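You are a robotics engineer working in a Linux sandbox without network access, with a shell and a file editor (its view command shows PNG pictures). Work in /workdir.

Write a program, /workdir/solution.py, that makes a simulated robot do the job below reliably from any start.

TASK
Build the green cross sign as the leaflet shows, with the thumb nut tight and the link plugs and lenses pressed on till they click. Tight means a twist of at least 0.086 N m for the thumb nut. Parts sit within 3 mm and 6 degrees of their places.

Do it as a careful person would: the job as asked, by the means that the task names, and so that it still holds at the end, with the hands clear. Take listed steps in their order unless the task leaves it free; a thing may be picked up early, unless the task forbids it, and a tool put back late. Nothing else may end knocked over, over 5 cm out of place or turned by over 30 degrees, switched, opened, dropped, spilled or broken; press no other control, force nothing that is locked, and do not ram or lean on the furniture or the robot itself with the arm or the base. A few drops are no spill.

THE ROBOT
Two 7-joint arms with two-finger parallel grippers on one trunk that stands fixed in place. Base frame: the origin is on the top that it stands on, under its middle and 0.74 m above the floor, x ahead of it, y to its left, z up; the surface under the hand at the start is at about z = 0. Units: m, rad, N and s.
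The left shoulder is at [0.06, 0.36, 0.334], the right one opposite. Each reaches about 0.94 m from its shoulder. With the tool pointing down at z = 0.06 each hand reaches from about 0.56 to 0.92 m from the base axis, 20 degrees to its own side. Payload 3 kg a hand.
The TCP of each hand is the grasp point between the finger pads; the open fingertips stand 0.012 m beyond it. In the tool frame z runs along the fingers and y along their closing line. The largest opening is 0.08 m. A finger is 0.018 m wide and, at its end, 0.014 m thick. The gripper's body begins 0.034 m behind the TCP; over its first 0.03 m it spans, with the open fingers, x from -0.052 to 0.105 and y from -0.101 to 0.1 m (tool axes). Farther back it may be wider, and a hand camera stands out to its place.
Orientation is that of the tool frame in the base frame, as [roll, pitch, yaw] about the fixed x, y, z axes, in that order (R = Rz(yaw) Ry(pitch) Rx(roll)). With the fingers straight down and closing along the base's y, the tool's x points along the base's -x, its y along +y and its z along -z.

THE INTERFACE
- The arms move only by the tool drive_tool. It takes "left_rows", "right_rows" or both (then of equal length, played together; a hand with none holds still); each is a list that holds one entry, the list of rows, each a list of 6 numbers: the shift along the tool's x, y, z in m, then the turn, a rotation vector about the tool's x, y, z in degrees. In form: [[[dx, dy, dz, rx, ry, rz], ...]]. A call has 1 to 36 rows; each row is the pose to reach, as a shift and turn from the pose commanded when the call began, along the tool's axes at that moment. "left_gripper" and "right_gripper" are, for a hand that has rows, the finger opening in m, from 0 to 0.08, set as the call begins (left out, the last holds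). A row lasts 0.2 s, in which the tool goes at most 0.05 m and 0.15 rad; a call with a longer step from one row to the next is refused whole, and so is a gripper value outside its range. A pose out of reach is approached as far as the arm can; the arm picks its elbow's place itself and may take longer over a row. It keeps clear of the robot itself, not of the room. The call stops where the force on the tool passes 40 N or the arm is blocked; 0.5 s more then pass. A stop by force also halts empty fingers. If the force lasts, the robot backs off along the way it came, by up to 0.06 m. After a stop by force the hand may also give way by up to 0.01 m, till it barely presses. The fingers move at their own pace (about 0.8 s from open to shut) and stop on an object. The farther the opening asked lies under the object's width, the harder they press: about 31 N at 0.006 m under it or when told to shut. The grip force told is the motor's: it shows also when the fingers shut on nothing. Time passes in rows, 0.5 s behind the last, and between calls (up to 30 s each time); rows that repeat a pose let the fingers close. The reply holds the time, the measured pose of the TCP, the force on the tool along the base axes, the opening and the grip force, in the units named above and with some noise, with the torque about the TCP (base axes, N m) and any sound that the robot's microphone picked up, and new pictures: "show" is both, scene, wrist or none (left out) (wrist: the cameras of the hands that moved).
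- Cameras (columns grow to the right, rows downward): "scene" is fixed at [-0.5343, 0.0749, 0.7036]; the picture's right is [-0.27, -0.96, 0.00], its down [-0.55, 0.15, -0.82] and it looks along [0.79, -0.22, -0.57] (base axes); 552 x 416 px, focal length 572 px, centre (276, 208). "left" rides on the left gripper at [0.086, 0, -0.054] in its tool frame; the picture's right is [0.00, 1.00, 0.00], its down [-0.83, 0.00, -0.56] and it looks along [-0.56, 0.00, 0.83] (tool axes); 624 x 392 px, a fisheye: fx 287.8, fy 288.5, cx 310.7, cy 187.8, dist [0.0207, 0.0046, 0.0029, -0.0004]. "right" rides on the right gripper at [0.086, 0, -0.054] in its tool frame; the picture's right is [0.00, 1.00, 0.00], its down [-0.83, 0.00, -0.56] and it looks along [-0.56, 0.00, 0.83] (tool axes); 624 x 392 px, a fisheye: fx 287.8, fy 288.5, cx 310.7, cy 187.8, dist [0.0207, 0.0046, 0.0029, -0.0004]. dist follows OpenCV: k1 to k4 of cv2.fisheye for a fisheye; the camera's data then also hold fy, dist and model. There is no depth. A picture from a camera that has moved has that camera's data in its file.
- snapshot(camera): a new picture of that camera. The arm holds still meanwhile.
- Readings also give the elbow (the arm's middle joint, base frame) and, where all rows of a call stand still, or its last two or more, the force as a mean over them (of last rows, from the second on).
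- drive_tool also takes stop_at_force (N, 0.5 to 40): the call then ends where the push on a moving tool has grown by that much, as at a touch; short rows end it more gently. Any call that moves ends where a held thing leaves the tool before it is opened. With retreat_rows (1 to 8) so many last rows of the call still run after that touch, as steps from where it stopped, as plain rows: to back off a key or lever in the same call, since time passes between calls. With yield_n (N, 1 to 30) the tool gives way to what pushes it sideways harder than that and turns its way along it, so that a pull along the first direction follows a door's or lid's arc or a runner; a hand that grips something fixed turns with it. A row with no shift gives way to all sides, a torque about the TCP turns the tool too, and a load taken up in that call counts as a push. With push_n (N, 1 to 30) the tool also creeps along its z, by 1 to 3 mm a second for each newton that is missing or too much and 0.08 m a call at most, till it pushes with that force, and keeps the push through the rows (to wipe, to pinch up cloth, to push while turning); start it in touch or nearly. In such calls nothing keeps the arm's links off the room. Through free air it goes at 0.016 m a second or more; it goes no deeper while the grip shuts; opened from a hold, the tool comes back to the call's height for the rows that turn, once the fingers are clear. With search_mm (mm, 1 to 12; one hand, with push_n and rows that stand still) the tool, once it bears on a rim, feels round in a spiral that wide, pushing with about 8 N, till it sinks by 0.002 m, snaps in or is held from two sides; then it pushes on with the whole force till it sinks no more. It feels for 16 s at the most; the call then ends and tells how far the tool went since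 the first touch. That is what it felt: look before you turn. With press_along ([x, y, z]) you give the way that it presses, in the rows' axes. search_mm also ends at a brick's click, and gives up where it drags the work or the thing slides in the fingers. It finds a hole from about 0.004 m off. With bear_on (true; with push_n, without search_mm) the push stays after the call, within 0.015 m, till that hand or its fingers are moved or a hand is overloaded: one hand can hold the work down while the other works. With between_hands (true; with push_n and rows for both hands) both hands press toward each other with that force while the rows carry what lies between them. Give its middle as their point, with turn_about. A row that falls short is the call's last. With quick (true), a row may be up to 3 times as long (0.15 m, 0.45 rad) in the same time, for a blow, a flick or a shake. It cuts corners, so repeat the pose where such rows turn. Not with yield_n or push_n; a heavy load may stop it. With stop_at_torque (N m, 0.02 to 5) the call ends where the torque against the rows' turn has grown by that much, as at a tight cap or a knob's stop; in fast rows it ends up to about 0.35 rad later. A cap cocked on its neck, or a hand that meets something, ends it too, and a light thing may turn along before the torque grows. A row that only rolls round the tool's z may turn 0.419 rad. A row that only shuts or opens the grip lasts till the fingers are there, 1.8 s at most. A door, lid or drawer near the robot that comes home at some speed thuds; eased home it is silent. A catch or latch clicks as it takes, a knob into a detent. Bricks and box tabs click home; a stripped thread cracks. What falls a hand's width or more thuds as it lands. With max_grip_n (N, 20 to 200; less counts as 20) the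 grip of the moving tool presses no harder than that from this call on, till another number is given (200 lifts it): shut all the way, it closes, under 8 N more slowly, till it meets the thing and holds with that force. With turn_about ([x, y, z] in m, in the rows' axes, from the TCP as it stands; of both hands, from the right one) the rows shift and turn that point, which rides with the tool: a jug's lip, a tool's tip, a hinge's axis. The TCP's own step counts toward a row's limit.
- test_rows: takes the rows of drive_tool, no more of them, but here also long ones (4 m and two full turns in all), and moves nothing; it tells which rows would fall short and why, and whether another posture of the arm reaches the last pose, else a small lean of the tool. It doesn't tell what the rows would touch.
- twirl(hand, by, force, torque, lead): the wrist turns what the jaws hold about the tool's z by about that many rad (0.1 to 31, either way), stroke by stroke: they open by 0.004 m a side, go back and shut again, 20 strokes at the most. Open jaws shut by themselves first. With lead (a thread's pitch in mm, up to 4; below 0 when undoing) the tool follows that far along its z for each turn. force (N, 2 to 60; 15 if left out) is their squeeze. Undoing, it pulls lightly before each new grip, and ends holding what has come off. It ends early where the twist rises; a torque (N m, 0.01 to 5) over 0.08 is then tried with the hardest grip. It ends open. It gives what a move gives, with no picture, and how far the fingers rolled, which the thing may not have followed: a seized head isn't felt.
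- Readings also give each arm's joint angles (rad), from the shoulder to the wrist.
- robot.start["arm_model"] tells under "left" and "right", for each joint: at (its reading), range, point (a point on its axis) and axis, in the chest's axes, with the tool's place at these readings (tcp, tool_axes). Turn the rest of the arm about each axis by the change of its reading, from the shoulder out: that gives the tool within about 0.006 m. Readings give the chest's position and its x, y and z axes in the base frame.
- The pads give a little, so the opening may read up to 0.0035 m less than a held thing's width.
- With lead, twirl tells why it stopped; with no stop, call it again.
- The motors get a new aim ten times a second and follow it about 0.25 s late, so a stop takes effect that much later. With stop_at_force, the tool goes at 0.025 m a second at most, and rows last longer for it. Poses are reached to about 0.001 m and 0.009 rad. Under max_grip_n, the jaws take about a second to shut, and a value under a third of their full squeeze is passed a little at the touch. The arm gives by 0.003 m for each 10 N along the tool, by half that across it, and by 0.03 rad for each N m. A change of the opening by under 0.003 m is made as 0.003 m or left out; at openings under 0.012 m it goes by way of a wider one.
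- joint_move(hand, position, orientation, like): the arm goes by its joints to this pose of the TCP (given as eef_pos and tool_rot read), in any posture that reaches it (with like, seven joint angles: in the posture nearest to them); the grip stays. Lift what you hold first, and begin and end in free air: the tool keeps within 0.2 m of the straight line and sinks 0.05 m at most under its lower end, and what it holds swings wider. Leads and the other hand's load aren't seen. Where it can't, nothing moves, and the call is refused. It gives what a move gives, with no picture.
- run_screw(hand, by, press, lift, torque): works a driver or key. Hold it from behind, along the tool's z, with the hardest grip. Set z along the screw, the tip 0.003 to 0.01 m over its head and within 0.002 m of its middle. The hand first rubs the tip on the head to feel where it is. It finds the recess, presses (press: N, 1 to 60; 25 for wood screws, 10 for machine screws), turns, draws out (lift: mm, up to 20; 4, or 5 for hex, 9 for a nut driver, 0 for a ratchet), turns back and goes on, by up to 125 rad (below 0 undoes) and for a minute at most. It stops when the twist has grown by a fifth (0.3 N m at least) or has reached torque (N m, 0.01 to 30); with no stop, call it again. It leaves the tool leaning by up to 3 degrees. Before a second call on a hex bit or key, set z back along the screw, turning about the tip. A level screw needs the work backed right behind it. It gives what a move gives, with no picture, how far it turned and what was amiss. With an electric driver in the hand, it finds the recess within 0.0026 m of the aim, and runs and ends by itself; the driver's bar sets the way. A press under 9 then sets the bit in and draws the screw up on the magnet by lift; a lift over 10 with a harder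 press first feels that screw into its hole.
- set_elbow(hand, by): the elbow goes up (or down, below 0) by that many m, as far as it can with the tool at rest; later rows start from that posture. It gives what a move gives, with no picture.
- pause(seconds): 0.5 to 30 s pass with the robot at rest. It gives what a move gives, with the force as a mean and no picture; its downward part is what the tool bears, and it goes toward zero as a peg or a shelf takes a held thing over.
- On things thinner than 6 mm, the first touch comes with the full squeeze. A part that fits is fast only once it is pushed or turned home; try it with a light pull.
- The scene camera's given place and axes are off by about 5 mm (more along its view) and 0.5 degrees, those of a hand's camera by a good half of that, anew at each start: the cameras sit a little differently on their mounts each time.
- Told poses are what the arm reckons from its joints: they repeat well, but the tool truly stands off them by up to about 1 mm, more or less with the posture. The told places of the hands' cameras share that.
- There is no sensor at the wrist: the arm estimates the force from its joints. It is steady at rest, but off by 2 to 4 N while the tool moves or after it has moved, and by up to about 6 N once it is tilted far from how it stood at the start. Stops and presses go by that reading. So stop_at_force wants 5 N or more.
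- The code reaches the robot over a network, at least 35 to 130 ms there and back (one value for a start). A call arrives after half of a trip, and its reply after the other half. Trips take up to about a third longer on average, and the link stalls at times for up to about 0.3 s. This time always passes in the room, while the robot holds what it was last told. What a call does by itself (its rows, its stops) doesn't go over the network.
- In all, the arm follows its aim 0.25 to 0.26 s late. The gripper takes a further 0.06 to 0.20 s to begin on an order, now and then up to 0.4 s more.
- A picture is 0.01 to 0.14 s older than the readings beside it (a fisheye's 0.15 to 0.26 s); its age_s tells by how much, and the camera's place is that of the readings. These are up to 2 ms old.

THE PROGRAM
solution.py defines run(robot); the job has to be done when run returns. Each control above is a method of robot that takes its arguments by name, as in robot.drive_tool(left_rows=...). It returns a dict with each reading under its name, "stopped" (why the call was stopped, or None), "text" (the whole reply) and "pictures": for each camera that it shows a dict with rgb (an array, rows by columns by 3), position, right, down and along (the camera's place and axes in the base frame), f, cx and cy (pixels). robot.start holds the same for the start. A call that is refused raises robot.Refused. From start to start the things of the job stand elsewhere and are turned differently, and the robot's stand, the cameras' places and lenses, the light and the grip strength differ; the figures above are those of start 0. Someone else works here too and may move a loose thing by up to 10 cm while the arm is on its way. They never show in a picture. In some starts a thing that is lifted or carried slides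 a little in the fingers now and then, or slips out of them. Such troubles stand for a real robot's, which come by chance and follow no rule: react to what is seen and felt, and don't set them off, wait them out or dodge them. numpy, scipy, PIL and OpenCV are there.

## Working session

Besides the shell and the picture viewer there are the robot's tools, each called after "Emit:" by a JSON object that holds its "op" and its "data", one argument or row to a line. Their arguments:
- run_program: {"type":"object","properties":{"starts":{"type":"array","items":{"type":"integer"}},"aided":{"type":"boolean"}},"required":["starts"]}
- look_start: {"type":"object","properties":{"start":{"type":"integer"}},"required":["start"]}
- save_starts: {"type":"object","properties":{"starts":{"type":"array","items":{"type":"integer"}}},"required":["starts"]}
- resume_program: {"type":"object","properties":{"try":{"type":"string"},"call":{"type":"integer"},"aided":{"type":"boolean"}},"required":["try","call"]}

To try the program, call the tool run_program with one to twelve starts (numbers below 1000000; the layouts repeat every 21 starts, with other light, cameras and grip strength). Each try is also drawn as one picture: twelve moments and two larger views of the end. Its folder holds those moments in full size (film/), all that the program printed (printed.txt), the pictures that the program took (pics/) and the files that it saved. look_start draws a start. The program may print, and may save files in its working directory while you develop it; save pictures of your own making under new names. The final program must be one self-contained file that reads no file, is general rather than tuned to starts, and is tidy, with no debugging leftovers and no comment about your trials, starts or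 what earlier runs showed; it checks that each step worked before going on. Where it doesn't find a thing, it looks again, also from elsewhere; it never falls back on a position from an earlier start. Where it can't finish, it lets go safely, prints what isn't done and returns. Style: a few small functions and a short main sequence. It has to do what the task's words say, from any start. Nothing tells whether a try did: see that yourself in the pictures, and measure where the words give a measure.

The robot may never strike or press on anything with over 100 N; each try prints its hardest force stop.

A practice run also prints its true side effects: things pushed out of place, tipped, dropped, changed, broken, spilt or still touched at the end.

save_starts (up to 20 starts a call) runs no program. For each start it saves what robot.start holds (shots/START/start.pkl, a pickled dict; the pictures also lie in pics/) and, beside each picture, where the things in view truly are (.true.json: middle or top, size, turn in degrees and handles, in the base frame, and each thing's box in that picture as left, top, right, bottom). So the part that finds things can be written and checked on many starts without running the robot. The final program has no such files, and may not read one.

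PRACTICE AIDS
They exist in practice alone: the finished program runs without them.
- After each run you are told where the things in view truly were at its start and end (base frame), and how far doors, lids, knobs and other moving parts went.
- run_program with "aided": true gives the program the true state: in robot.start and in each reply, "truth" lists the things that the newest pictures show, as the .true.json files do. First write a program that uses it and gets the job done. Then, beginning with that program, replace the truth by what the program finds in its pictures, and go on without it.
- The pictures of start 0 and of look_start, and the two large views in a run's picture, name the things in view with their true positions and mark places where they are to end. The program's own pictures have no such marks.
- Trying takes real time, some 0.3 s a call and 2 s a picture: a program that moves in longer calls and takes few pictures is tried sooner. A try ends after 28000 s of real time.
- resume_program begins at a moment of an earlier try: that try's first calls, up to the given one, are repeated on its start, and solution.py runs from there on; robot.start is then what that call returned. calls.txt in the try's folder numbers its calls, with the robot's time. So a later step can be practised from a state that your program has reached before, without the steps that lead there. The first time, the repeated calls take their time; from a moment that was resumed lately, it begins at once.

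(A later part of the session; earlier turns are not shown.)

View /workdir/tmp/a.png

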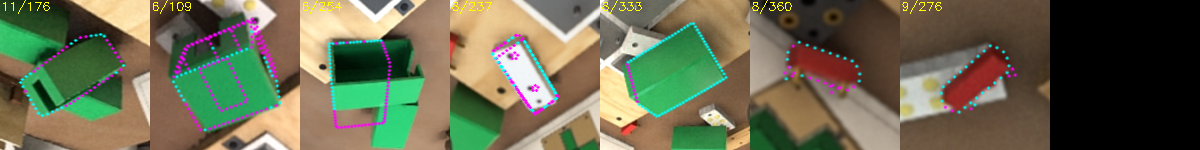

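```bash
cd /workdir && wc -l src/*.py && cat src/a_geom.py src/b_arm.py src/c_things.py
```

```text
  100 src/a_geom.py
  154 src/b_arm.py
  111 src/c_things.py
  212 src/d_vision.py
   42 src/dev.py
  199 src/e_bench.py
  121 src/f_cell.py
  179 src/g_plan.py
  290 src/h_skills.py
 1408 total
"""Builds the green cross sign: driver block, thumb nut, light modules, link plugs, lenses.

Poses are 4 x 4 matrices in the base frame, lengths in m and angles in rad, unless a name says otherwise.
"""
import itertools
from contextlib import contextmanager, suppress
from dataclasses import dataclass, replace
from functools import cached_property

import cv2
import numpy as np
from scipy import ndimage
from scipy.sparse.csgraph import dijkstra
from scipy.spatial.distance import cdist
from scipy.spatial.transform import Rotation

MM = 0.001
DEG = np.pi / 180


class Setback(Exception):
    """A step did not work; it may be tried again."""


# ---------------------------------------------------------------- geometry

def shift(x=0.0, y=0.0, z=0.0):
    pose = np.eye(4)
    pose[:3, 3] = x, y, z
    return pose


def turn(axes, angles):
    pose = np.eye(4)
    pose[:3, :3] = Rotation.from_euler(axes, angles).as_matrix()
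    return pose


def to_pose(step):
    """The pose of a shift and a rotation vector."""
    pose = shift(*step[:3])
    pose[:3, :3] = Rotation.from_rotvec(step[3:]).as_matrix()
    return pose


def step_between(a, b):
    """The shift and rotation vector from pose a to pose b, in the axes of a."""
    relative = inv(a) @ b
    return np.r_[relative[:3, 3], Rotation.from_matrix(relative[:3, :3]).as_rotvec()]


def near(a, b, distance, angle):
    step = step_between(a, b)
    return norm(step[:3]) < distance and norm(step[3:]) < angle


def apply(pose, points):
    return points @ np.swapaxes(pose[..., :3, :3], -1, -2) + pose[..., None, :3, 3]


def norm(vectors):
    return np.sqrt(np.einsum("...i,...i", vectors, vectors))


def unit(vectors):
    return vectors / (norm(vectors)[..., None] + 1e-12)


def line(a, b, stride=0.03):
    """Evenly spaced poses after a, up to b."""
    step = step_between(a, b)
    count = int(max(norm(step[:3]) / stride, norm(step[3:]) / 0.12)) + 1
    return [a @ to_pose(step * i / count) for i in range(1, count + 1)]


def rod(a, b, radius):
    """Balls (x, y, z, radius) that fill a capsule."""
    a, b = np.array(a, float), np.array(b, float)
    count = int(np.ceil(norm(b - a) / radius * 1.2)) + 1
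    return np.c_[np.linspace(a, b, count), np.full(count, radius)]


def moved(pose, balls):
    centres = apply(pose, balls[:, :3])
    return np.concatenate([centres, np.broadcast_to(balls[:, 3:], centres.shape[:-1] + (1,))], -1)


def gap_to_balls(balls, others):
    flat = balls.reshape(-1, 4)
    return ((cdist(flat[:, :3], others[:, :3]) - others[:, 3]).min(1) - flat[:, 3]).reshape(balls.shape[:-1])


def gap_to_box(balls, box):
    pose, size = box
    beyond = abs(apply(inv(pose), balls[..., :3])) - np.asarray(size) / 2
    return norm(np.maximum(beyond, 0)) + np.minimum(beyond.max(-1), 0) - balls[..., 3]


inv = np.linalg.inv
DOWN = turn("y", np.pi)


# ---------------------------------------------------------------- the robot

MAST = np.vstack([rod((0, 0, 0.015), (0, 0, 0.03), 0.05), rod((0, 0, 0.1), (-0.17, 0, 0.7), 0.028),
                  *[rod((-0.08, y, 0.095), (0.055, y, 0.095), 0.017) for y in (-0.015, 0.015)],
                  rod((-0.15, -0.05, 0.72), (-0.15, 0.05, 0.72), 0.07)])
PALM = np.vstack([rod((0, -0.072, -0.069), (0, 0.072, -0.069), 0.033),
                  *[rod((x, -0.087, -0.048), (x, 0.087, -0.048), 0.015) for x in (-0.006, 0.006)],
                  rod((0, -0.065, -0.125), (0, 0.065, -0.125), 0.026),
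                  rod((-0.033, 0, -0.07), (-0.033, 0, -0.06), 0.024),
                  rod((0.04, 0, -0.085), (0.095, 0, -0.063), 0.021)])
FINGER = np.vstack([*[rod((-0.006, y, z), (0.006, y, z), 0.0035) for y in (0.0035, 0.011) for z in (0.0085, 0.003, -0.003)],
                    *[rod((-0.005, y, z), (0.005, y, z), 0.0065) for y, z in ((0.009, -0.009), (0.015, -0.016), (0.021, -0.023), (0.021, -0.031))]])


def hand_balls(opening, kind=None, grip=None):
    """The hand, and with a kind also the part that it holds; the grip is that part's pose in the tool frame."""
    finger = FINGER + [0, opening / 2, 0, 0]
    balls = [PALM, finger, finger * [1, -1, 1, 1]]
    if kind:
        x, y, _ = kind.size / 2 - (radius := kind.size[2] / 2) * 0.8
        balls += [moved(grip, rod((-x, side, 0), (x, side, 0), radius)) for side in (-y, y)]
    return np.vstack(balls)


class Arm:
    """One arm: its kinematics, its latest readings and its controls."""

    def __init__(self, robot, side):
        self.robot, self.side = robot, side
        model, chest = robot.start["arm_model"][side], np.array(robot.start["chest position"])
        self.zero, self.limits = np.array(model["at"]), np.array(model["range"])
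        self.points, self.axes = model["point"] + chest, unit(np.array(model["axis"]))
        self.tool = shift(*(model["tcp"] + chest))
        self.tool[:3, :3] = Rotation.from_matrix(np.transpose(model["tool_axes"])).as_matrix()
        self.shapes = self.link_shapes()
        self.mount, self.part, self.grip, self.clicked = np.eye(4), None, None, False
        self.read(robot.start)
        self.aim = self.pose

    def link_shapes(self):
        """Balls for the foot and the six links before the hand, in the posture of the arm model."""
        shoulder, _, upper, elbow, wrist, _, flange = self.points
        up, rise, out = np.array([0, 0, 1.0]), unit(upper - shoulder), self.tool[:3, 2]
        fore = self.axes[4] * np.sign(self.axes[4] @ (wrist - elbow))
        a2, a4, a6 = self.axes[1::2]
        rods = [[(shoulder - 0.32 * up, shoulder - 0.32 * up - [0.08, 0, 0], 0.075),
                 *[(shoulder - [0, side * 0.078, 0.33], shoulder - [0.13, side * 0.055, 0.33], 0.019) for side in (-1, 1)],
                 (shoulder - 0.26 * up, shoulder - 0.27 * up - [0.06, 0, 0], 0.069),
                 (shoulder - 0.22 * up, shoulder - 0.14 * up, 0.06)],
                [(shoulder - 0.1 * up - 0.03 * a2, shoulder - 0.07 * a2, 0.06),
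                 (shoulder - 0.03 * a2, shoulder + 0.03 * a2, 0.06)],
                [(shoulder + 0.07 * a2, shoulder + 0.1 * rise + 0.03 * a2, 0.06),
                 (shoulder + 0.14 * rise, shoulder + 0.23 * rise, 0.06)],
                [(upper - 0.06 * rise + 0.02 * a4, elbow + 0.06 * a4, 0.055),
                 (elbow - 0.02 * a4, elbow + 0.02 * a4, 0.055)],
                [(elbow - 0.06 * a4, wrist - 0.3 * fore - 0.01 * a4, 0.055),
                 (wrist - 0.27 * fore, wrist - 0.21 * fore, 0.056)],
                [(wrist - 0.2 * fore - 0.03 * a6, wrist - 0.13 * fore - 0.08 * a6, 0.04),
                 (wrist - 0.1 * fore - 0.085 * a6, wrist - 0.09 * a6, 0.037), (wrist - 0.08 * a6, wrist, 0.05)],
                [(flange - 0.035 * out, flange - 0.15 * out, 0.048)]]
        return [np.vstack([rod(*r) for r in link]) for link in rods]

    def links(self, postures):
        """How the foot and each link have moved from the arm model, for each posture."""
        turns = Rotation.from_rotvec(((postures - self.zero)[..., None] * self.axes).reshape(-1, 3))
        turns = turns.as_matrix().reshape(-1, 7, 3, 3)
        frames = np.tile(np.eye(4), (len(turns), 8, 1, 1))
        frames[:, 1:, :3, :3] = turns
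        frames[:, 1:, :3, 3] = self.points - (turns @ self.points[..., None])[..., 0]
        for i in range(1, 8):
            frames[:, i] = frames[:, i - 1] @ frames[:, i]
        return frames

    def balls(self, postures, hand=None):
        """For the foot, each link and the hand: its balls in each posture."""
        frames = self.links(postures)
        hand = hand_balls(self.width, self.part and self.part.kind, self.grip) if hand is None else hand
        return [moved(frames[:, i], shape) for i, shape in enumerate(self.shapes + [moved(self.tool, hand)])]

    def jacobian(self, postures):
        frames = self.links(postures)
        tool = frames[:, 7] @ self.tool
        axes = (frames[:, 1:, :3, :3] @ self.axes[..., None])[..., 0]
        points = (frames[:, 1:, :3, :3] @ self.points[..., None])[..., 0] + frames[:, 1:, :3, 3]
        return tool, np.concatenate([np.cross(axes, tool[:, None, :3, 3] - points), 0.3 * axes], 2)

    def solve(self, pose, postures):
        """The postures next to the given ones that put the tool at the pose, and which of them get there."""
        for attempt in range(25):
            tool, slopes = self.jacobian(postures)
            twist = Rotation.from_matrix(pose[:3, :3] @ np.swapaxes(tool[:, :3, :3], 1, 2)).as_rotvec()
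            error = np.c_[pose[:3, 3] - tool[:, :3, 3], 0.3 * twist]
            if abs(error).max() < 1e-4 or attempt > 12 and (norm(error) < 1e-4).sum() > 5:
                break
            damped = np.swapaxes(slopes, 1, 2) @ slopes + 1e-4 * np.eye(6)
            change = (slopes @ np.linalg.solve(damped, error[..., None]))[..., 0]
            change /= np.maximum(1, abs(change).max(1, keepdims=True) / 0.4)
            postures = np.clip(postures + change, *self.limits.T)
        return postures, norm(error) < 0.5 * MM

    def seeds(self, pose):
        """Postures of many kinds from which to solve for the pose."""
        way = pose[:3, 3] - 0.2 * pose[:3, 2] - self.points[0]
        bearing = np.arctan2(way[1], way[0]) * self.axes[0, 2]
        return np.array([[bearing + swing, 0.4, -swing, 2.3, roll, 0.7, spin] for swing in (-1.3, -0.6, 0, 0.6, 1.3)
                         for roll in (-1.5, 0, 1.5) for spin in (-2.7, -0.8, 1.1)])

    def read(self, reply):
        self.pose = shift(*reply[f"{self.side}_eef_pos"]) @ turn("xyz", reply[f"{self.side}_tool_rot"])
        self.posture = np.array(reply[f"{self.side}_joint angles"])
        self.width = reply[f"{self.side}_width"]
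        self.clicked |= any(sound in str(reply.get("heard")) for sound in ("snap", "click"))
        return reply

    def rows(self, poses):
        rows = [step_between(self.aim, pose) / [1, 1, 1, DEG, DEG, DEG] for pose in poses]
        return {f"{self.side}_rows": [np.array(rows).tolist()]}

    def drive(self, poses, opening=None, **options):
        if opening is not None:
            options[f"{self.side}_gripper"] = float(np.clip(opening, 0, 0.08))
        reply = self.read(self.robot.drive_tool(**self.rows(poses), **options))
        on_course = norm(self.pose[:3, 3] - poses[-1][:3, 3]) < 2 * MM
        self.aim = poses[-1] if on_course and not reply["stopped"] and "push_n" not in options else self.pose
        self.check_load()
        return reply

    def move(self, pose, stride=0.02):
        reply = self.drive(line(self.aim, pose, stride))
        if not reply["stopped"] and not near(self.pose, pose, 3 * MM, 2 * DEG):
            reply = self.drive(line(self.aim, pose, stride))
        self.check_arrival(reply, pose)

    def set_fingers(self, opening):
        self.drive([self.aim], opening)

    def swing(self, pose, posture):
        angles = Rotation.from_matrix(pose[:3, :3]).as_euler("xyz")
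        reply = self.read(self.robot.joint_move(hand=self.side, position=pose[:3, 3].tolist(),
                                                orientation=angles.tolist(), like=posture.tolist()))
        self.aim = self.pose if reply["stopped"] else pose
        self.check_load()
        self.check_arrival(reply, pose)

    def check_arrival(self, reply, pose):
        if reply["stopped"] or not near(self.pose, pose, 6 * MM, 3 * DEG):
            raise Setback(f"the {self.side} hand did not get to {pose[:3, 3].round(2)}")

    def check_load(self):
        if self.part and self.width < 8 * MM:
            lost, self.part = self.part, None
            raise Setback(f"a {lost.kind.name} slipped out of the fingers")


# ---------------------------------------------------------------- the things

AFAR = 0.6
LATTICE = np.stack(np.meshgrid(*[np.linspace(-0.5, 0.5, 15)] * 3), -1).reshape(-1, 3)


def solid(size, centre=(0, 0, 0)):
    """The corners of a cuboid that is given in mm."""
    return np.unique(np.array(list(itertools.product((-0.5, 0.5), repeat=3))) * size + centre, axis=0) * MM


def rounded(size, radius):
    """Points round a cuboid with rounded edges that is given in mm."""
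    ball = unit(np.array(list(itertools.product((-1, 0, 1), repeat=3)))) * radius * MM
    return (solid(np.array(size) - 2 * radius)[:, None] + ball).reshape(-1, 3)


def disc(diameter, x, y, *heights):
    """Points round a level disc or an upright cylinder that is given in mm."""
    return np.array([(x + diameter / 2 * np.cos(a), y + diameter / 2 * np.sin(a), z)
                     for a in np.arange(16) * np.pi / 8 for z in heights]) * MM


def quarter_turns(count=4):
    return [turn("z", 2 * np.pi * i / count) for i in range(count)]


def fourfold(tint, points):
    return [(tint, apply(quarter, points)) for quarter in quarter_turns()]


def lens_body(length):
    return [("green", np.vstack([solid((length, 54, 39.5), (0, 0, -1.25)), solid((length - 5, 49, 0), (0, 0, 21))])),
            ("dark", solid((length - 4, 50, 0), (0, 0, -21))), (None, solid((length - 4, 50, 0), (0, 0, 18)))]


@dataclass(eq=False)
class Kind:
    """A kind of thing, about its middle: z is up and x points away from the stud once it is fitted."""
    name: str
    size: np.ndarray
    symmetry: int
    shapes: list

    @property
    def mark(self):
        """The tint by which it stands out."""
        return "white" if self is MODULE else self.shapes[0][0]

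    @cached_property
    def body(self):
        """Points that fill the thing."""
        lattice = LATTICE[norm(LATTICE[:, :2]) < 0.51] if self is NUT else LATTICE
        return np.vstack([apply(box, lattice * size) for box, size in Part(self, np.eye(4)).boxes])


@dataclass(eq=False)
class Part:
    """A thing of the kit. Its lead is how many more votes it has for this way round than for any other."""
    kind: Kind
    pose: np.ndarray
    match: float = 1.0
    seen_from: float = AFAR
    lead: float = 0.0
    fitted: bool = False

    @property
    def place(self):
        return self.pose[:3, 3]

    @property
    def boxes(self):
        pins = [(self.pose @ shift(x, 0, -9.5 * MM), (4 * MM, 4 * MM, 9 * MM)) for x in (-14 * MM, 14 * MM)]
        return [(self.pose, self.kind.size)] + pins * (self.kind is PLUG)

    def turned_like(self, model):
        """Of the poses in which the part looks the same, the one next to the model."""
        twins = [self.pose @ same for same in quarter_turns(self.kind.symmetry)]
        return min(twins, key=lambda twin: norm(step_between(model, twin)[3:]))

    def lies_at(self, pose):
        return near(self.turned_like(pose), pose, 8 * MM, 15 * DEG)


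DRIVER = Kind("driver block", np.array([40, 40, 12]) * MM, 4,
              [("black", solid((40, 40, 12))), *fourfold("brass", disc(8, 14.5, 0, 6)),
               *fourfold("dark", disc(5.6, 13, 13, 6)), *fourfold("dark", disc(5.6, 13, 13, -6))])
NUT = Kind("thumb nut", np.array([16, 16, 14]) * MM, 72, [("brass", disc(16, 0, 0, -7, 7)), ("dark", disc(6.4, 0, 0, 7))])
MODULE = Kind("light module", np.array([70, 26, 12]) * MM, 1,
              [("grey", solid((70, 26, 12))), *[("white", solid((70, 26, 0), (0, 0, z))) for z in (-6, 6)],
               ("red", disc(10.4, -28, 0, 6.3)), *[("dark", disc(5.6, x, 0, z)) for x in (-11, 27) for z in (-6, 6)],
               *[("brass", disc(9, x, y, 6.3)) for x in (-0.5, 16.3) for y in (-6.2, 6.2)]])
PLUG = Kind("link plug", np.array([37, 12, 10]) * MM, 2,
            [("red", rounded((37, 12, 10), 0.8)),
             *[(None, np.vstack([disc(3.8, x, 0, -6, -11), disc(2, x, 0, -13.3)])) for x in (-14, 14)]])
SQUARE_LENS = Kind("square lens", np.array([54, 54, 42]) * MM, 4,
                   [*lens_body(54), *fourfold("gap", solid((0, 18, 31), (-27, 0, -5.5)))])
LONG_LENS = Kind("long lens", np.array([84, 54, 42]) * MM, 1, [*lens_body(84), ("gap", solid((0, 18, 31), (-42, 0, -5.5)))])
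PLUG_BLOCK = Kind("plug block", np.array([52, 144, 12]) * MM, 2,
                  [("wood", solid((52, 144, 12))), *[("dark", disc(5.6, x, y, 6)) for x in (-14, 14) for y in (-54, -18, 18, 54)]])
BOARD = Kind("base", np.array([266, 266, 12]) * MM, 4,
             [("grey", solid((232, 62, 4), (0, 0, 8))), ("grey", solid((62, 232, 4), (0, 0, 8))),
              *fourfold("dark", disc(8, 114.5, 114.5, 6.3))])
LEAFLET = Kind("leaflet", np.array([420, 4, 297]) * MM, 1, [("white", solid((420, 0, 297), (0, -2, 0)))])
RACK = Kind("rack of another kit", np.array([234, 58, 84]) * MM, 2, [("light", solid((226, 7, 0), (0, y, 42))) for y in (-22, 22)])
ON_ITS_STAND = shift(z=5 * MM) @ turn("x", -30 * DEG) @ shift(0, 2 * MM, 148.5 * MM)
KIT = {DRIVER: 1, NUT: 1, MODULE: 4, PLUG: 4, SQUARE_LENS: 1, LONG_LENS: 4}
SEATS = {DRIVER: (0, 22), NUT: (0, 35), MODULE: (70.5, 22), PLUG: (28.5, 34), SQUARE_LENS: (0, 32), LONG_LENS: (70.5, 32)}
CUBE_TURNS = [to_pose(np.r_[0, 0, 0, vector]).round() for vector in Rotation.create_group("O").as_rotvec()]
```

```bash
cd /workdir && cat src/d_vision.py src/e_bench.py
```

```text
# ---------------------------------------------------------------- seeing

def ramp(values, low, high):
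    return np.clip((values - low) / (high - low), 0, 1)


def tints(rgb):
    """For each colour that matters, how well each pixel has it."""
    r, g, b = np.moveaxis(np.log(rgb + 4), 2, 0)
    yellow = 2 * g - r - b
    for _ in range(2):
        yellow -= np.median(yellow[(abs(yellow) < 0.12) & (g > 3)])
    table = np.median(np.append((r - b)[(abs(yellow) < 0.06) & (abs(r - b - 0.56) < 0.22) & (g < 4.8)], 0.5))
    found = {"green": ramp(np.minimum(g - r, g - b), 0.1, 0.35), "red": ramp(r - g, 0.45, 0.9),
             "grey": ramp(abs(r - b), table - 0.1, table - 0.33),
             "wood": ramp(yellow + ramp(g, 5.1, 6.5), 0.05, 0.13) * (r > g - 0.1)}
    return {**found, "any": np.clip(sum(found.values()), 0, 1), "dark": -g, "light": ramp(g - cv2.GaussianBlur(g, (0, 0), 6), -0.2, 0.4),
            "white": found["grey"] * ramp(g, 4.2, 4.9), "black": found["grey"] * ramp(g, 4.7, 4.2),
            "brass": ramp(g - b, 0.3, 0.75) * (r > g - 0.1), "gap": 1 - found["green"] * ramp(g, 2.4, 3.4)}


class View:
    """A picture of a hand camera. The balls are those of the robot, which hides what lies behind them."""

    def __init__(self, arm, picture, balls):
        self.arm, self.told = arm, shift(*picture["position"])
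        axes = np.transpose([picture["right"], picture["down"], picture["along"]])
        self.told[:3, :3] = Rotation.from_matrix(axes).as_matrix()
        self.focal, self.centre = np.array([picture["f"], picture["fy"]]), np.array([picture["cx"], picture["cy"]])
        self.distortion = [*picture["dist"][::-1], 1]
        self.rgb = cv2.GaussianBlur(picture["rgb"].astype(np.float32), (0, 0), 0.8)
        self.tints = tints(self.rgb)
        self.free = np.zeros(self.rgb.shape[:2], np.float32)
        self.free[3:-3, 3:-3] = 9
        self.free *= norm(np.indices(self.free.shape).T[..., ::-1] - self.centre).T < 1.07 * self.focal[0]
        distances = norm(balls[:, :3] - self.eye)
        for i in np.argsort(-distances):
            middle = self.project(balls[i:i + 1, :3])[0]
            if norm(middle - self.centre) < 1.3 * self.focal[0] and distances[i] > 1.5 * balls[i, 3]:
                radius = self.focal[0] * np.arcsin(balls[i, 3] / distances[i]) + 4
                cv2.circle(self.free, middle.round().astype(int).tolist(), int(radius), distances[i] - balls[i, 3], -1)

    @property
    def pose(self):
        return self.told @ self.arm.mount

    @property
    def eye(self):
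        return self.pose[:3, 3]

    def remoteness(self, pose):
        """The distance to a place on the table; it counts the more, the flatter the place is seen."""
        return norm(pose[:3, 3] - self.eye) ** 2 / self.eye[2]

    def pixels(self, rays):
        aside = np.hypot(rays[..., 0], rays[..., 1]) + 1e-12
        angle = np.arctan2(aside, rays[..., 2])
        return self.centre + self.focal * rays[..., :2] * (angle * np.polyval(self.distortion, angle ** 2) / aside)[..., None]

    def project(self, points):
        return self.pixels(apply(inv(self.pose), points))

    def sees(self, points, boxes=()):
        """Which points lie in the picture with neither the robot nor one of the boxes in front of them."""
        seen = sample(self.free, self.project(points), cv2.INTER_NEAREST) > norm(points - self.eye)
        for pose, size in boxes:
            eye, half = apply(inv(pose), self.eye), np.asarray(size) / 2 - 0.3 * MM
            rays = apply(inv(pose), points) - eye + 1e-12
            middle, reach = -eye / rays, half / abs(rays)
            seen &= np.maximum((middle - reach).max(-1), 0) > np.minimum((middle + reach).min(-1), 1)
        return seen


def sample(image, pixels, how=cv2.INTER_LINEAR):
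    places = pixels.reshape(len(pixels), -1, 2).astype(np.float32)
    return cv2.remap(image, places, None, how).reshape(pixels.shape[:-1] + image.shape[2:])


def outline(view, corners):
    """Points along the outline of a convex shape as the view has it, and the outward way there in the picture."""
    rays = corners - view.eye
    facing = Rotation.align_vectors([[0, 0, 1]], [rays.mean(0)])[0].apply(rays)
    rim = corners[cv2.convexHull((1000 * facing[:, :2] / facing[:, 2:]).astype(np.float32), returnPoints=False)[:, 0]]
    rim = np.vstack([rim, rim[:1]])
    run = np.r_[0, np.cumsum(norm(np.diff(view.project(rim), axis=0)))]
    marks = (np.arange(count := int(run[-1] / 4) + 1) + 0.5) * run[-1] / count
    behind, points, ahead = [np.stack([np.interp(marks + lead, run, axis) for axis in rim.T], 1) for lead in (-1, 0, 1)]
    return points, unit(view.project(ahead) - view.project(behind))[:, ::-1] * [1, -1]


def edge_offsets(view, tint, pixels, outward, reach):
    """How many pixels outward the tint ends at each of the pixels; NaN where it has no edge within reach."""
    steps = np.arange(-reach - 2.5, reach + 2.6, 0.5)
    across = pixels[:, None] + outward[:, None] * steps[:, None]
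    colour, steps = sample(view.rgb, across), steps[4:-4]
    shade = sample(view.tints[tint], across) if tint else 0.6 * np.log(colour + 20)
    drop, slope = shade[:, :-8] - shade[:, 8:], norm(colour[:, 3:-5] - colour[:, 5:-3])
    drop = drop if tint else norm(drop)
    before, here, after = slope[:, :-2], slope[:, 1:-1], slope[:, 2:]
    offsets = steps[1:-1] + 0.25 * (before - after) / np.minimum(before - 2 * here + after, -1e-6)
    merit = drop[:, 1:-1] * (drop[:, 1:-1] > 0.18) * (here > before) * (here >= after) / (1 + (steps[1:-1] / reach) ** 2)
    return np.where(merit.max(1) > 0, offsets[np.arange(len(pixels)), merit.argmax(1)], np.nan)


def edges(view, kind, pose, reach, boxes=()):
    """The outline points of a thing that are in sight, the outward ways, the offsets of the edges, the share in sight."""
    found, share = [], None
    for tint, corners in kind.shapes:
        points, outward = outline(view, apply(pose, corners))
        seen = view.sees(points, [*boxes, (pose, kind.size)] if found else boxes)
        if kind in (SQUARE_LENS, LONG_LENS) and pose[2, 2] < 0.5:
            seen |= view.sees(points, boxes) & ~view.sees(points, [(pose @ shift(z=-0.022), kind.size - [0.004, 0.004, 0.041])])
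        seen &= min(cv2.minAreaRect(view.project(points).astype(np.float32))[1]) > 2
        share = share if found else seen.mean()
        found.append(np.c_[points, outward, edge_offsets(view, tint, view.project(points), outward, reach)][seen])
    found = np.vstack(found)
    return found[:, :3], found[:, 3:5], found[:, 5], share


def shortfall(view, to_camera, points, outward, offsets):
    """By how many pixels the outline points miss their edges when they are brought to the camera in this way."""
    gone = view.pixels(apply(to_camera, points)) - view.project(points)
    return ((gone * outward).sum(1) - offsets)[np.isfinite(offsets)]


def best_change(misses, so_far, spread, scale):
    """The change of the unknowns that makes the misses (pixels) small; stray misses count little."""
    now = misses(np.zeros(len(spread)))
    slopes = np.stack([(misses(1e-6 * nudge) - now) / 1e-6 for nudge in np.eye(len(spread))], 1)
    change = np.zeros(len(spread))
    for width in np.geomspace(3 * scale, scale, 8):
        weighted = slopes.T / (1 + ((now + slopes @ change) / width) ** 2) ** 2
        change = -np.linalg.solve(weighted @ slopes + np.diag(spread ** -2.0), weighted @ now + so_far / spread ** 2)
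    return change


def fit(views, kind, pose, spread, boxes=(), axes=np.eye(3), reaches=(8, 4, 2)):
    """Moves the pose till the thing's outlines lie on edges. The spread (mm, degrees) is its freedom along the axes."""
    spread, so_far, frame = np.array(spread) * [MM, MM, MM, DEG, DEG, DEG], np.zeros(6), pose.copy()
    frame[:3, :3] = axes
    for reach in reaches:
        found = [(view, *edges(view, kind, pose, reach, boxes)[:3]) for view in views]

        def misses(change):
            motion = frame @ to_pose(change) @ inv(frame)
            return np.concatenate([shortfall(view, inv(view.pose) @ motion, *rest) for view, *rest in found])

        change = best_change(misses, so_far, spread, 0.3 * reach)
        pose, so_far = frame @ to_pose(change) @ inv(frame) @ pose, so_far + change
    return pose


def calibrate(arms, views, base):
    """Finds how the cameras sit on the hands, and with that the pose of the base, from views of it."""
    spread = np.array([10, 10, 0.01, 0.01, 0.01, 50] + [3, 3, 3, 6, 6, 6] * 2) * MM
    so_far = np.concatenate([np.zeros(6)] + [step_between(np.eye(4), arm.mount) for arm in arms])
    for reach in (20, 12, 6, 3, 2):
        found = [(view, *edges(view, BOARD, base, reach)[:3]) for view in views]

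        def misses(change):
            motion, slips = base @ to_pose(change[:6]) @ inv(base), dict(zip(arms, change[6:].reshape(2, 6)))
            return np.concatenate([shortfall(view, to_pose(-slips[view.arm]) @ inv(view.pose) @ motion, *rest)
                                   for view, *rest in found])

        change = best_change(misses, so_far, spread, 0.5 * reach)
        base, so_far = base @ to_pose(change[:6]), so_far + change
        for arm, slip in zip(arms, change[6:].reshape(2, 6)):
            arm.mount = arm.mount @ to_pose(slip)
    return base


def agreement(view, kind, pose, boxes=()):
    """The share of a thing's outlines that the picture bears out, the votes for it, and the share that is in sight."""
    *_, offsets, share = edges(view, kind, pose, 2, boxes)
    hits = (abs(offsets) < 1.2).sum()
    return hits / (len(offsets) + 1), hits - 0.3 * len(offsets), share


def ground_grid(centre, half, cell):
    steps = np.arange(-round(half / cell), round(half / cell) + 1) * cell
    return np.stack(np.meshgrid(centre[0] + steps, centre[1] + steps, [0.0], indexing="ij"), -1)[:, :, 0]


def ground_map(views, tint, grid, heights):
    """Seen from above: where a column can stand that has the tint at all these heights in all views."""
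    ground = np.full(grid.shape[:2], np.nan)
    for view, height in itertools.product(views, heights):
        points = grid + [0, 0, height]
        pixels = view.project(points)
        seen = sample(view.free, pixels, cv2.INTER_NEAREST) > norm(points - view.eye)
        ground = np.fmin(ground, cv2.GaussianBlur(np.where(seen, sample(view.tints[tint], pixels), np.nan), (3, 3), 0))
    return np.nan_to_num(ground)


def matches(ground, grid, inside, around, yaws, least):
    """Poses with their scores where the map is full within the inside rectangles (x, y, length, width) and empty around."""
    cell = grid[1, 0, 0] - grid[0, 0, 0]
    local, scores = ground_grid((0, 0), norm(np.array(around[2:])) / 2 + norm(np.array(around[:2])), cell), []
    for yaw in yaws:
        *inner, outer = [ramp((abs(apply(turn("z", -yaw), local)[..., :2] - rect[:2]) - np.array(rect[2:]) / 2).max(-1),
                              cell / 2, -cell / 2) for rect in (*inside, around)]
        inner = np.max(inner, 0)
        scores.append(cv2.filter2D(ground, -1, inner / inner.sum() - (outer - inner) / (outer - inner).sum()))
    best, yaw = np.max(scores, 0), yaws[np.argmax(scores, 0)]
    poses = []
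    while best.max() > least and len(poses) < 8:
        peak = np.unravel_index(best.argmax(), best.shape)
        poses.append((shift(*grid[peak]) @ turn("z", yaw[peak]), best[peak]))
        best[norm(grid - grid[peak]) < 0.6 * max(inside[0][2:])] = 0
    return poses


# ---------------------------------------------------------------- what stands where

SLIDING, TUMBLING = (8, 8, 0.01, 0.01, 0.01, 15), (8, 8, 8, 10, 10, 15)


def ways_to_lie(kind, extent):
    """The different turns in which a thing of this kind takes up that extent."""
    ways = []
    for way in CUBE_TURNS:
        known = any(np.allclose(way @ same, other) for same in quarter_turns(min(kind.symmetry, 4)) for other in ways)
        if np.allclose(abs(way[:3, :3]) @ kind.size, extent, atol=2.5 * MM) and not known:
            ways.append(way)
    return ways


def resting(kind, way):
    """The pose of a thing that lies on the ground in this way."""
    return shift(z=abs(way[2, :3]) @ kind.size / 2) @ way


class Bench:
    """All that is known of the things on the table."""

    def __init__(self):
        self.base = self.leaflet = self.block = self.rack = None
        self.fixtures, self.parts = [(shift(0.8, 0, 0.14), (1, 2, 0.28))], []

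    def boxes(self, but=None):
        return self.fixtures + [box for part in self.parts if part is not but for box in part.boxes]

    def floor(self, points):
        """The height of what a part lies on at these points."""
        decks = [(self.base, BOARD.size)] + [(self.base @ quarter @ shift(z=11 * MM), (0.218, 0.047, 8 * MM))
                                             for quarter in quarter_turns()[:2]]
        decks += [(self.block, PLUG_BLOCK.size)] * (self.block is not None)
        return np.max([(abs(apply(inv(pose), points)[..., :2]) < np.array(size[:2]) / 2).all(-1) * (pose[2, 3] + size[2] / 2)
                       for pose, size in decks], 0)

    def find_fixtures(self, views):
        grid = ground_grid((0.42, -0.22), 0.54, 3 * MM)
        anything, level = ground_map(views, "any", grid, [0.01]), (10, 10, 0.01, 0.01, 0.01, 3)

        def best(kind, feet, lift):
            poses = [fit(views, kind, foot @ lift, level) for foot, _ in feet]
            votes = [sum(agreement(view, kind, pose)[1] for view in views) for pose in poses]
            return poses[np.argmax(votes)] if poses else None

        if self.base is None:
            bars = [(0, 0, 0.232, 0.062), (0, 0, 0.062, 0.232)]
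            self.base = best(BOARD, matches(ground_map(views, "grey", grid, [0.016]), grid, bars, (0, 0, 0.266, 0.266),
                                            np.arange(0, 90, 3) * DEG, 0.45), shift(z=6 * MM))
        self.leaflet = best(LEAFLET, matches(anything, grid, [(0, 0.04, 0.42, 0.08)], (0, 0.0325, 0.46, 0.095),
                                             np.arange(-150, -9, 3) * DEG, 0.45), ON_ITS_STAND)
        self.block = best(PLUG_BLOCK, matches(anything, grid, [(0, 0, 0.052, 0.144)], (0, 0, 0.072, 0.164),
                                              np.arange(0, 180, 5) * DEG, 0.4), shift(z=6 * MM))
        if self.base is None or self.leaflet is None:
            raise Setback("the base and the leaflet are not both in sight")
        edges_on_top = np.mean([ground_map([view], "light", grid, RACK.size[2:]) for view in views if view.eye[2] > 0.3], 0)
        self.rack = best(RACK, matches(edges_on_top, grid, [(0, y, 0.226, 0.009) for y in (-0.022, 0.022)],
                                       (0, 0, 0.25, 0.08), np.arange(-180, 0, 1.5) * DEG, 0.06), shift(z=RACK.size[2] / 2))
        self.list_fixtures()

    def list_fixtures(self):
        prop = self.leaflet @ inv(ON_ITS_STAND) @ shift(0, 0.17, 0.13), (0.42, 0.05, 0.26)
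        stud = self.base @ shift(z=0.022), (0.006, 0.006, 0.032)
        self.fixtures = [(self.base, BOARD.size), (self.leaflet, LEAFLET.size), prop, stud]
        for quarter in quarter_turns():
            self.fixtures += [(self.base @ quarter @ shift(0.055, 0, 0.009), (0.11, 0.047, 0.012)),
                              (self.base @ quarter @ shift(0.0785, 0, 0.015), (0.043, 0.005, 0.018))]
        self.fixtures += [(self.block, PLUG_BLOCK.size)] * (self.block is not None)
        if self.rack is not None:
            self.fixtures += [(self.rack @ shift(0, 0.025), RACK.size + [0, 0.05, 0.004]),
                              (self.rack @ shift(0, 0, -0.025), (0.172, 0.096, 0.032)),
                              (self.rack @ shift(0, 0.1, -0.025), (0.34, 0.2, 0.032))]

    def gaps(self, balls, but=None):
        """How far each ball is from the table and from all that stands on it."""
        flat = balls.reshape(-1, 4)
        low, high = (flat[:, :3] - flat[:, 3:]).min(0), (flat[:, :3] + flat[:, 3:]).max(0)
        near = [(pose, size) for pose, size in self.boxes(but)
                if norm(pose[:3, 3].clip(low, high) - pose[:3, 3]) < 0.8 * max(size) + 0.03]
        gaps = [flat[:, 2] - flat[:, 3]] + [gap_to_box(flat, box) for box in near]
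        return np.min(gaps, 0).reshape(balls.shape[:-1])

    def loose(self, kind):
        return [part for part in self.parts if part.kind is kind and not part.fitted]

    def wanted(self, kind):
        return KIT[kind] - sum(part.kind is kind and part.fitted for part in self.parts)

    def free_seats(self, kind):
        radius, height = np.array(SEATS[kind]) * MM
        seats = [self.base @ quarter @ shift(radius, 0, height) for quarter in quarter_turns()[:KIT[kind]]]
        taken = [part.place for part in self.parts if part.fitted and part.kind is kind]
        return [seat for seat in seats if all(norm(seat[:3, 3] - place) > 0.01 for place in taken)]

    def lying(self, view, kind, extent, foot):
        """The part of this kind that agrees best with the picture where something of that extent stands."""
        boxes = self.fixtures + [part.boxes[0] for part in self.parts if part.fitted]
        ways = [way for way in ways_to_lie(kind, extent)
                if (way[2, 2] < 1 or foot[2, 3] > 0.01 if kind is PLUG else way[2, 2] == 1)]
        poses = [fit([view], kind, foot @ resting(kind, way), SLIDING, boxes, reaches=(5, 2)) for way in ways]
        verdicts = [agreement(view, kind, pose, boxes) for pose in poses]
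        votes = [votes + 2 * way[2, 2] + sum(old.lead for old in self.loose(kind) if old.lies_at(pose))
                 for (_, votes, _), way, pose in zip(verdicts, ways, poses)]
        match, _, share = verdicts[chosen := np.argmax(votes)]
        return Part(kind, poses[chosen], match * min(1, share / 0.7), view.remoteness(foot), np.ptp(sorted(votes)[-2:]))

    def spot(self, view, kind, extent):
        """The parts of this kind that the view shows lying with that extent."""
        height, tint, found = view.eye[2], kind.shapes[0][0], []
        grid = ground_grid(view.eye + 0.8 * height * view.pose[:3, 2], 0.06 + height, max(1.8 * MM, min(extent[:2]) / 14))
        grid[..., 2] = self.floor(grid)
        top = ground_map([view], kind.mark, grid, [extent[2]])
        ground = np.minimum(top, ground_map([view], tint, grid, [0.2 * extent[2]]) + 0.4 * (kind is MODULE))
        ground = ndimage.grey_closing(ground, 1 if tint == "green" else 5)
        yaws = np.arange(0, 90 if extent[0] == extent[1] else 180, 6) * DEG
        for foot, score in matches(ground, grid, [(0, 0, *extent[:2])], (0, 0, *extent[:2] + 0.012), yaws, 0.25):
            if view.sees(foot[None, :3, 3] + [0, 0, extent[2]], self.fixtures)[0]:
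                found.append(self.lying(view, kind, extent, foot))
                found[-1].match = np.sqrt(found[-1].match * score)
        return found

    def notice(self, view):
        """Brings the list of loose parts up to date with a picture."""
        found = [part for kind in KIT if self.wanted(kind) for part in self.spot(view, kind, kind.size) if part.match > 0.44]
        for old in [part for part in self.parts if not part.fitted]:
            again = next((new for new in found if new.kind is old.kind and norm(new.place - old.place) < 8 * MM), None)
            if again and again.lies_at(old.pose) and again.seen_from * old.match > 1.2 * old.seen_from * again.match:
                again.match, old.lead = 0, again.lead
            elif again or not self.wanted(old.kind):
                old.match = 0
            elif view.remoteness(old.pose) < min(1.2 * old.seen_from, AFAR):
                pose = fit([view], old.kind, old.pose, SLIDING, self.boxes(old), reaches=(5, 2))
                match, _, share = agreement(view, old.kind, pose, self.boxes(old))
                if share > 0.7:
                    old.pose, old.match = pose, min(old.match, match) * (match > 0.35)
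        candidates, self.parts = sorted(self.parts + found, key=lambda part: -part.fitted - part.match), []
        for part in candidates:
            core = np.array([[*part.place, 0.3 * min(part.kind.size)]])
            if part.fitted or part.match and all(gap_to_box(core, other.boxes[0]) > 0 for other in self.parts):
                self.parts.append(part)

    def unexplained(self, view, kind):
        """The picture as 1 where it has this kind's tint, -1 where not, and 0 where a known thing accounts for the tint."""
        tint = kind.shapes[0][0]
        alike = [part.boxes[0] for part in self.parts if part.kind.shapes[0][0] == tint or tint not in ("green", "red")]
        room = np.ones_like(view.free)
        for pose, size in alike + [box for box in self.fixtures if box[1][2] > 0.03]:
            pixels = view.project(apply(pose, LATTICE[::7] * (np.array(size) + 3 * MM)))
            if len(pixels := pixels[norm(pixels - view.centre) < 1.3 * view.focal[0]]):
                cv2.fillConvexPoly(room, cv2.convexHull(pixels.astype(np.int32)), 0)
        return np.minimum(2 * view.tints[kind.mark] - 1, room)

    def traces(self, views, kind, centre, half):
        """The places within that square where the views show the tint of this kind and no known thing, the plainest first."""
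        thickness, cell = min(kind.size), max(3 * MM, min(kind.size) / 8)
        grid = ground_grid(centre, half, cell)
        grid[..., 2] = self.floor(grid) + thickness / 2
        grid = grid[:, :, None] + np.outer(np.arange(0, 0.05, 2 * cell), [0, 0, 1])
        total, count = 0, 1
        for view in views:
            seen = view.sees(grid)
            total, count = total + seen * sample(self.unexplained(view, kind), view.project(grid)), count + seen
        filled = np.maximum(total / count, 0)
        core, around = [ndimage.gaussian_filter(filled, (width / cell, width / cell, 0.5)) for width in (kind.size[1] / 3, kind.size[0] / 2)]
        scores, places = (core - around) * (1 - 4 * grid[..., 2]) * (self.gaps(np.insert(grid, 3, 0, -1)) > 0), []
        while scores.max() > 0.03 and len(places) < 3:
            places.append(grid[np.unravel_index(scores.argmax(), scores.shape)])
            self.SC = getattr(self, "SC", []) + [scores.max()]
            scores[norm((grid - places[-1])[..., :2]) < 0.02 + kind.size[0] / 2] = 0
        return places

    def identify(self, views, kind, place):
        """The part of this kind that lies about there, whichever way up."""
        boxes = [box for box in self.boxes() if gap_to_box(np.array([[*place, 0.1]]), box) < 0]

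        def judged(shape, pose, spread, reaches=(5, 3, 2)):
            pose = fit(views, shape, pose, spread, boxes, reaches=reaches)
            match, votes, share = np.transpose([agreement(view, shape, pose, boxes) for view in views])
            gap = self.gaps(np.insert(apply(pose, kind.body[::7]), 3, 0, 1)).min()
            merit = votes.sum() * (1.15 if spread is SLIDING else 1) / (1 + (gap / 0.006) ** 4)
            return merit, match @ share / (share.sum() + 0.1), pose

        def best(verdicts, count):
            return sorted(verdicts, key=lambda verdict: -verdict[0])[:count]

        plain, foot = replace(kind, shapes=kind.shapes[:3 if kind is MODULE else 1]), shift(*place[:2], self.floor(place[None])[0])
        starts = [foot @ yaw @ resting(kind, way) @ shift(along) for way in (np.eye(4), turn("x", np.pi / 2), turn("y", np.pi / 2))
                  for yaw in quarter_turns(16)[:8] for along in {0, 0.4 * np.ptp(kind.size[:2]), -0.4 * np.ptp(kind.size[:2])}]
        flat = best([judged(plain, start, SLIDING, (20, 12, 6, 3)) for start in starts], 6)
        leaning = best([judged(plain, shift(z=lift) @ pose, TUMBLING, (14, 10, 6, 3)) for *_, pose in flat for lift in (0.002, 0.012, 0.03)], 2)
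        fine = best([judged(kind, pose @ way, spread) for rough, spread in ((flat[:2], SLIDING), (leaning, TUMBLING))
                     for *_, pose in rough for way in ways_to_lie(kind, kind.size)], 99)
        self.FINE = fine
        votes, match, pose = fine[0]
        return Part(kind, pose, match * (votes > 0), lead=20)
```

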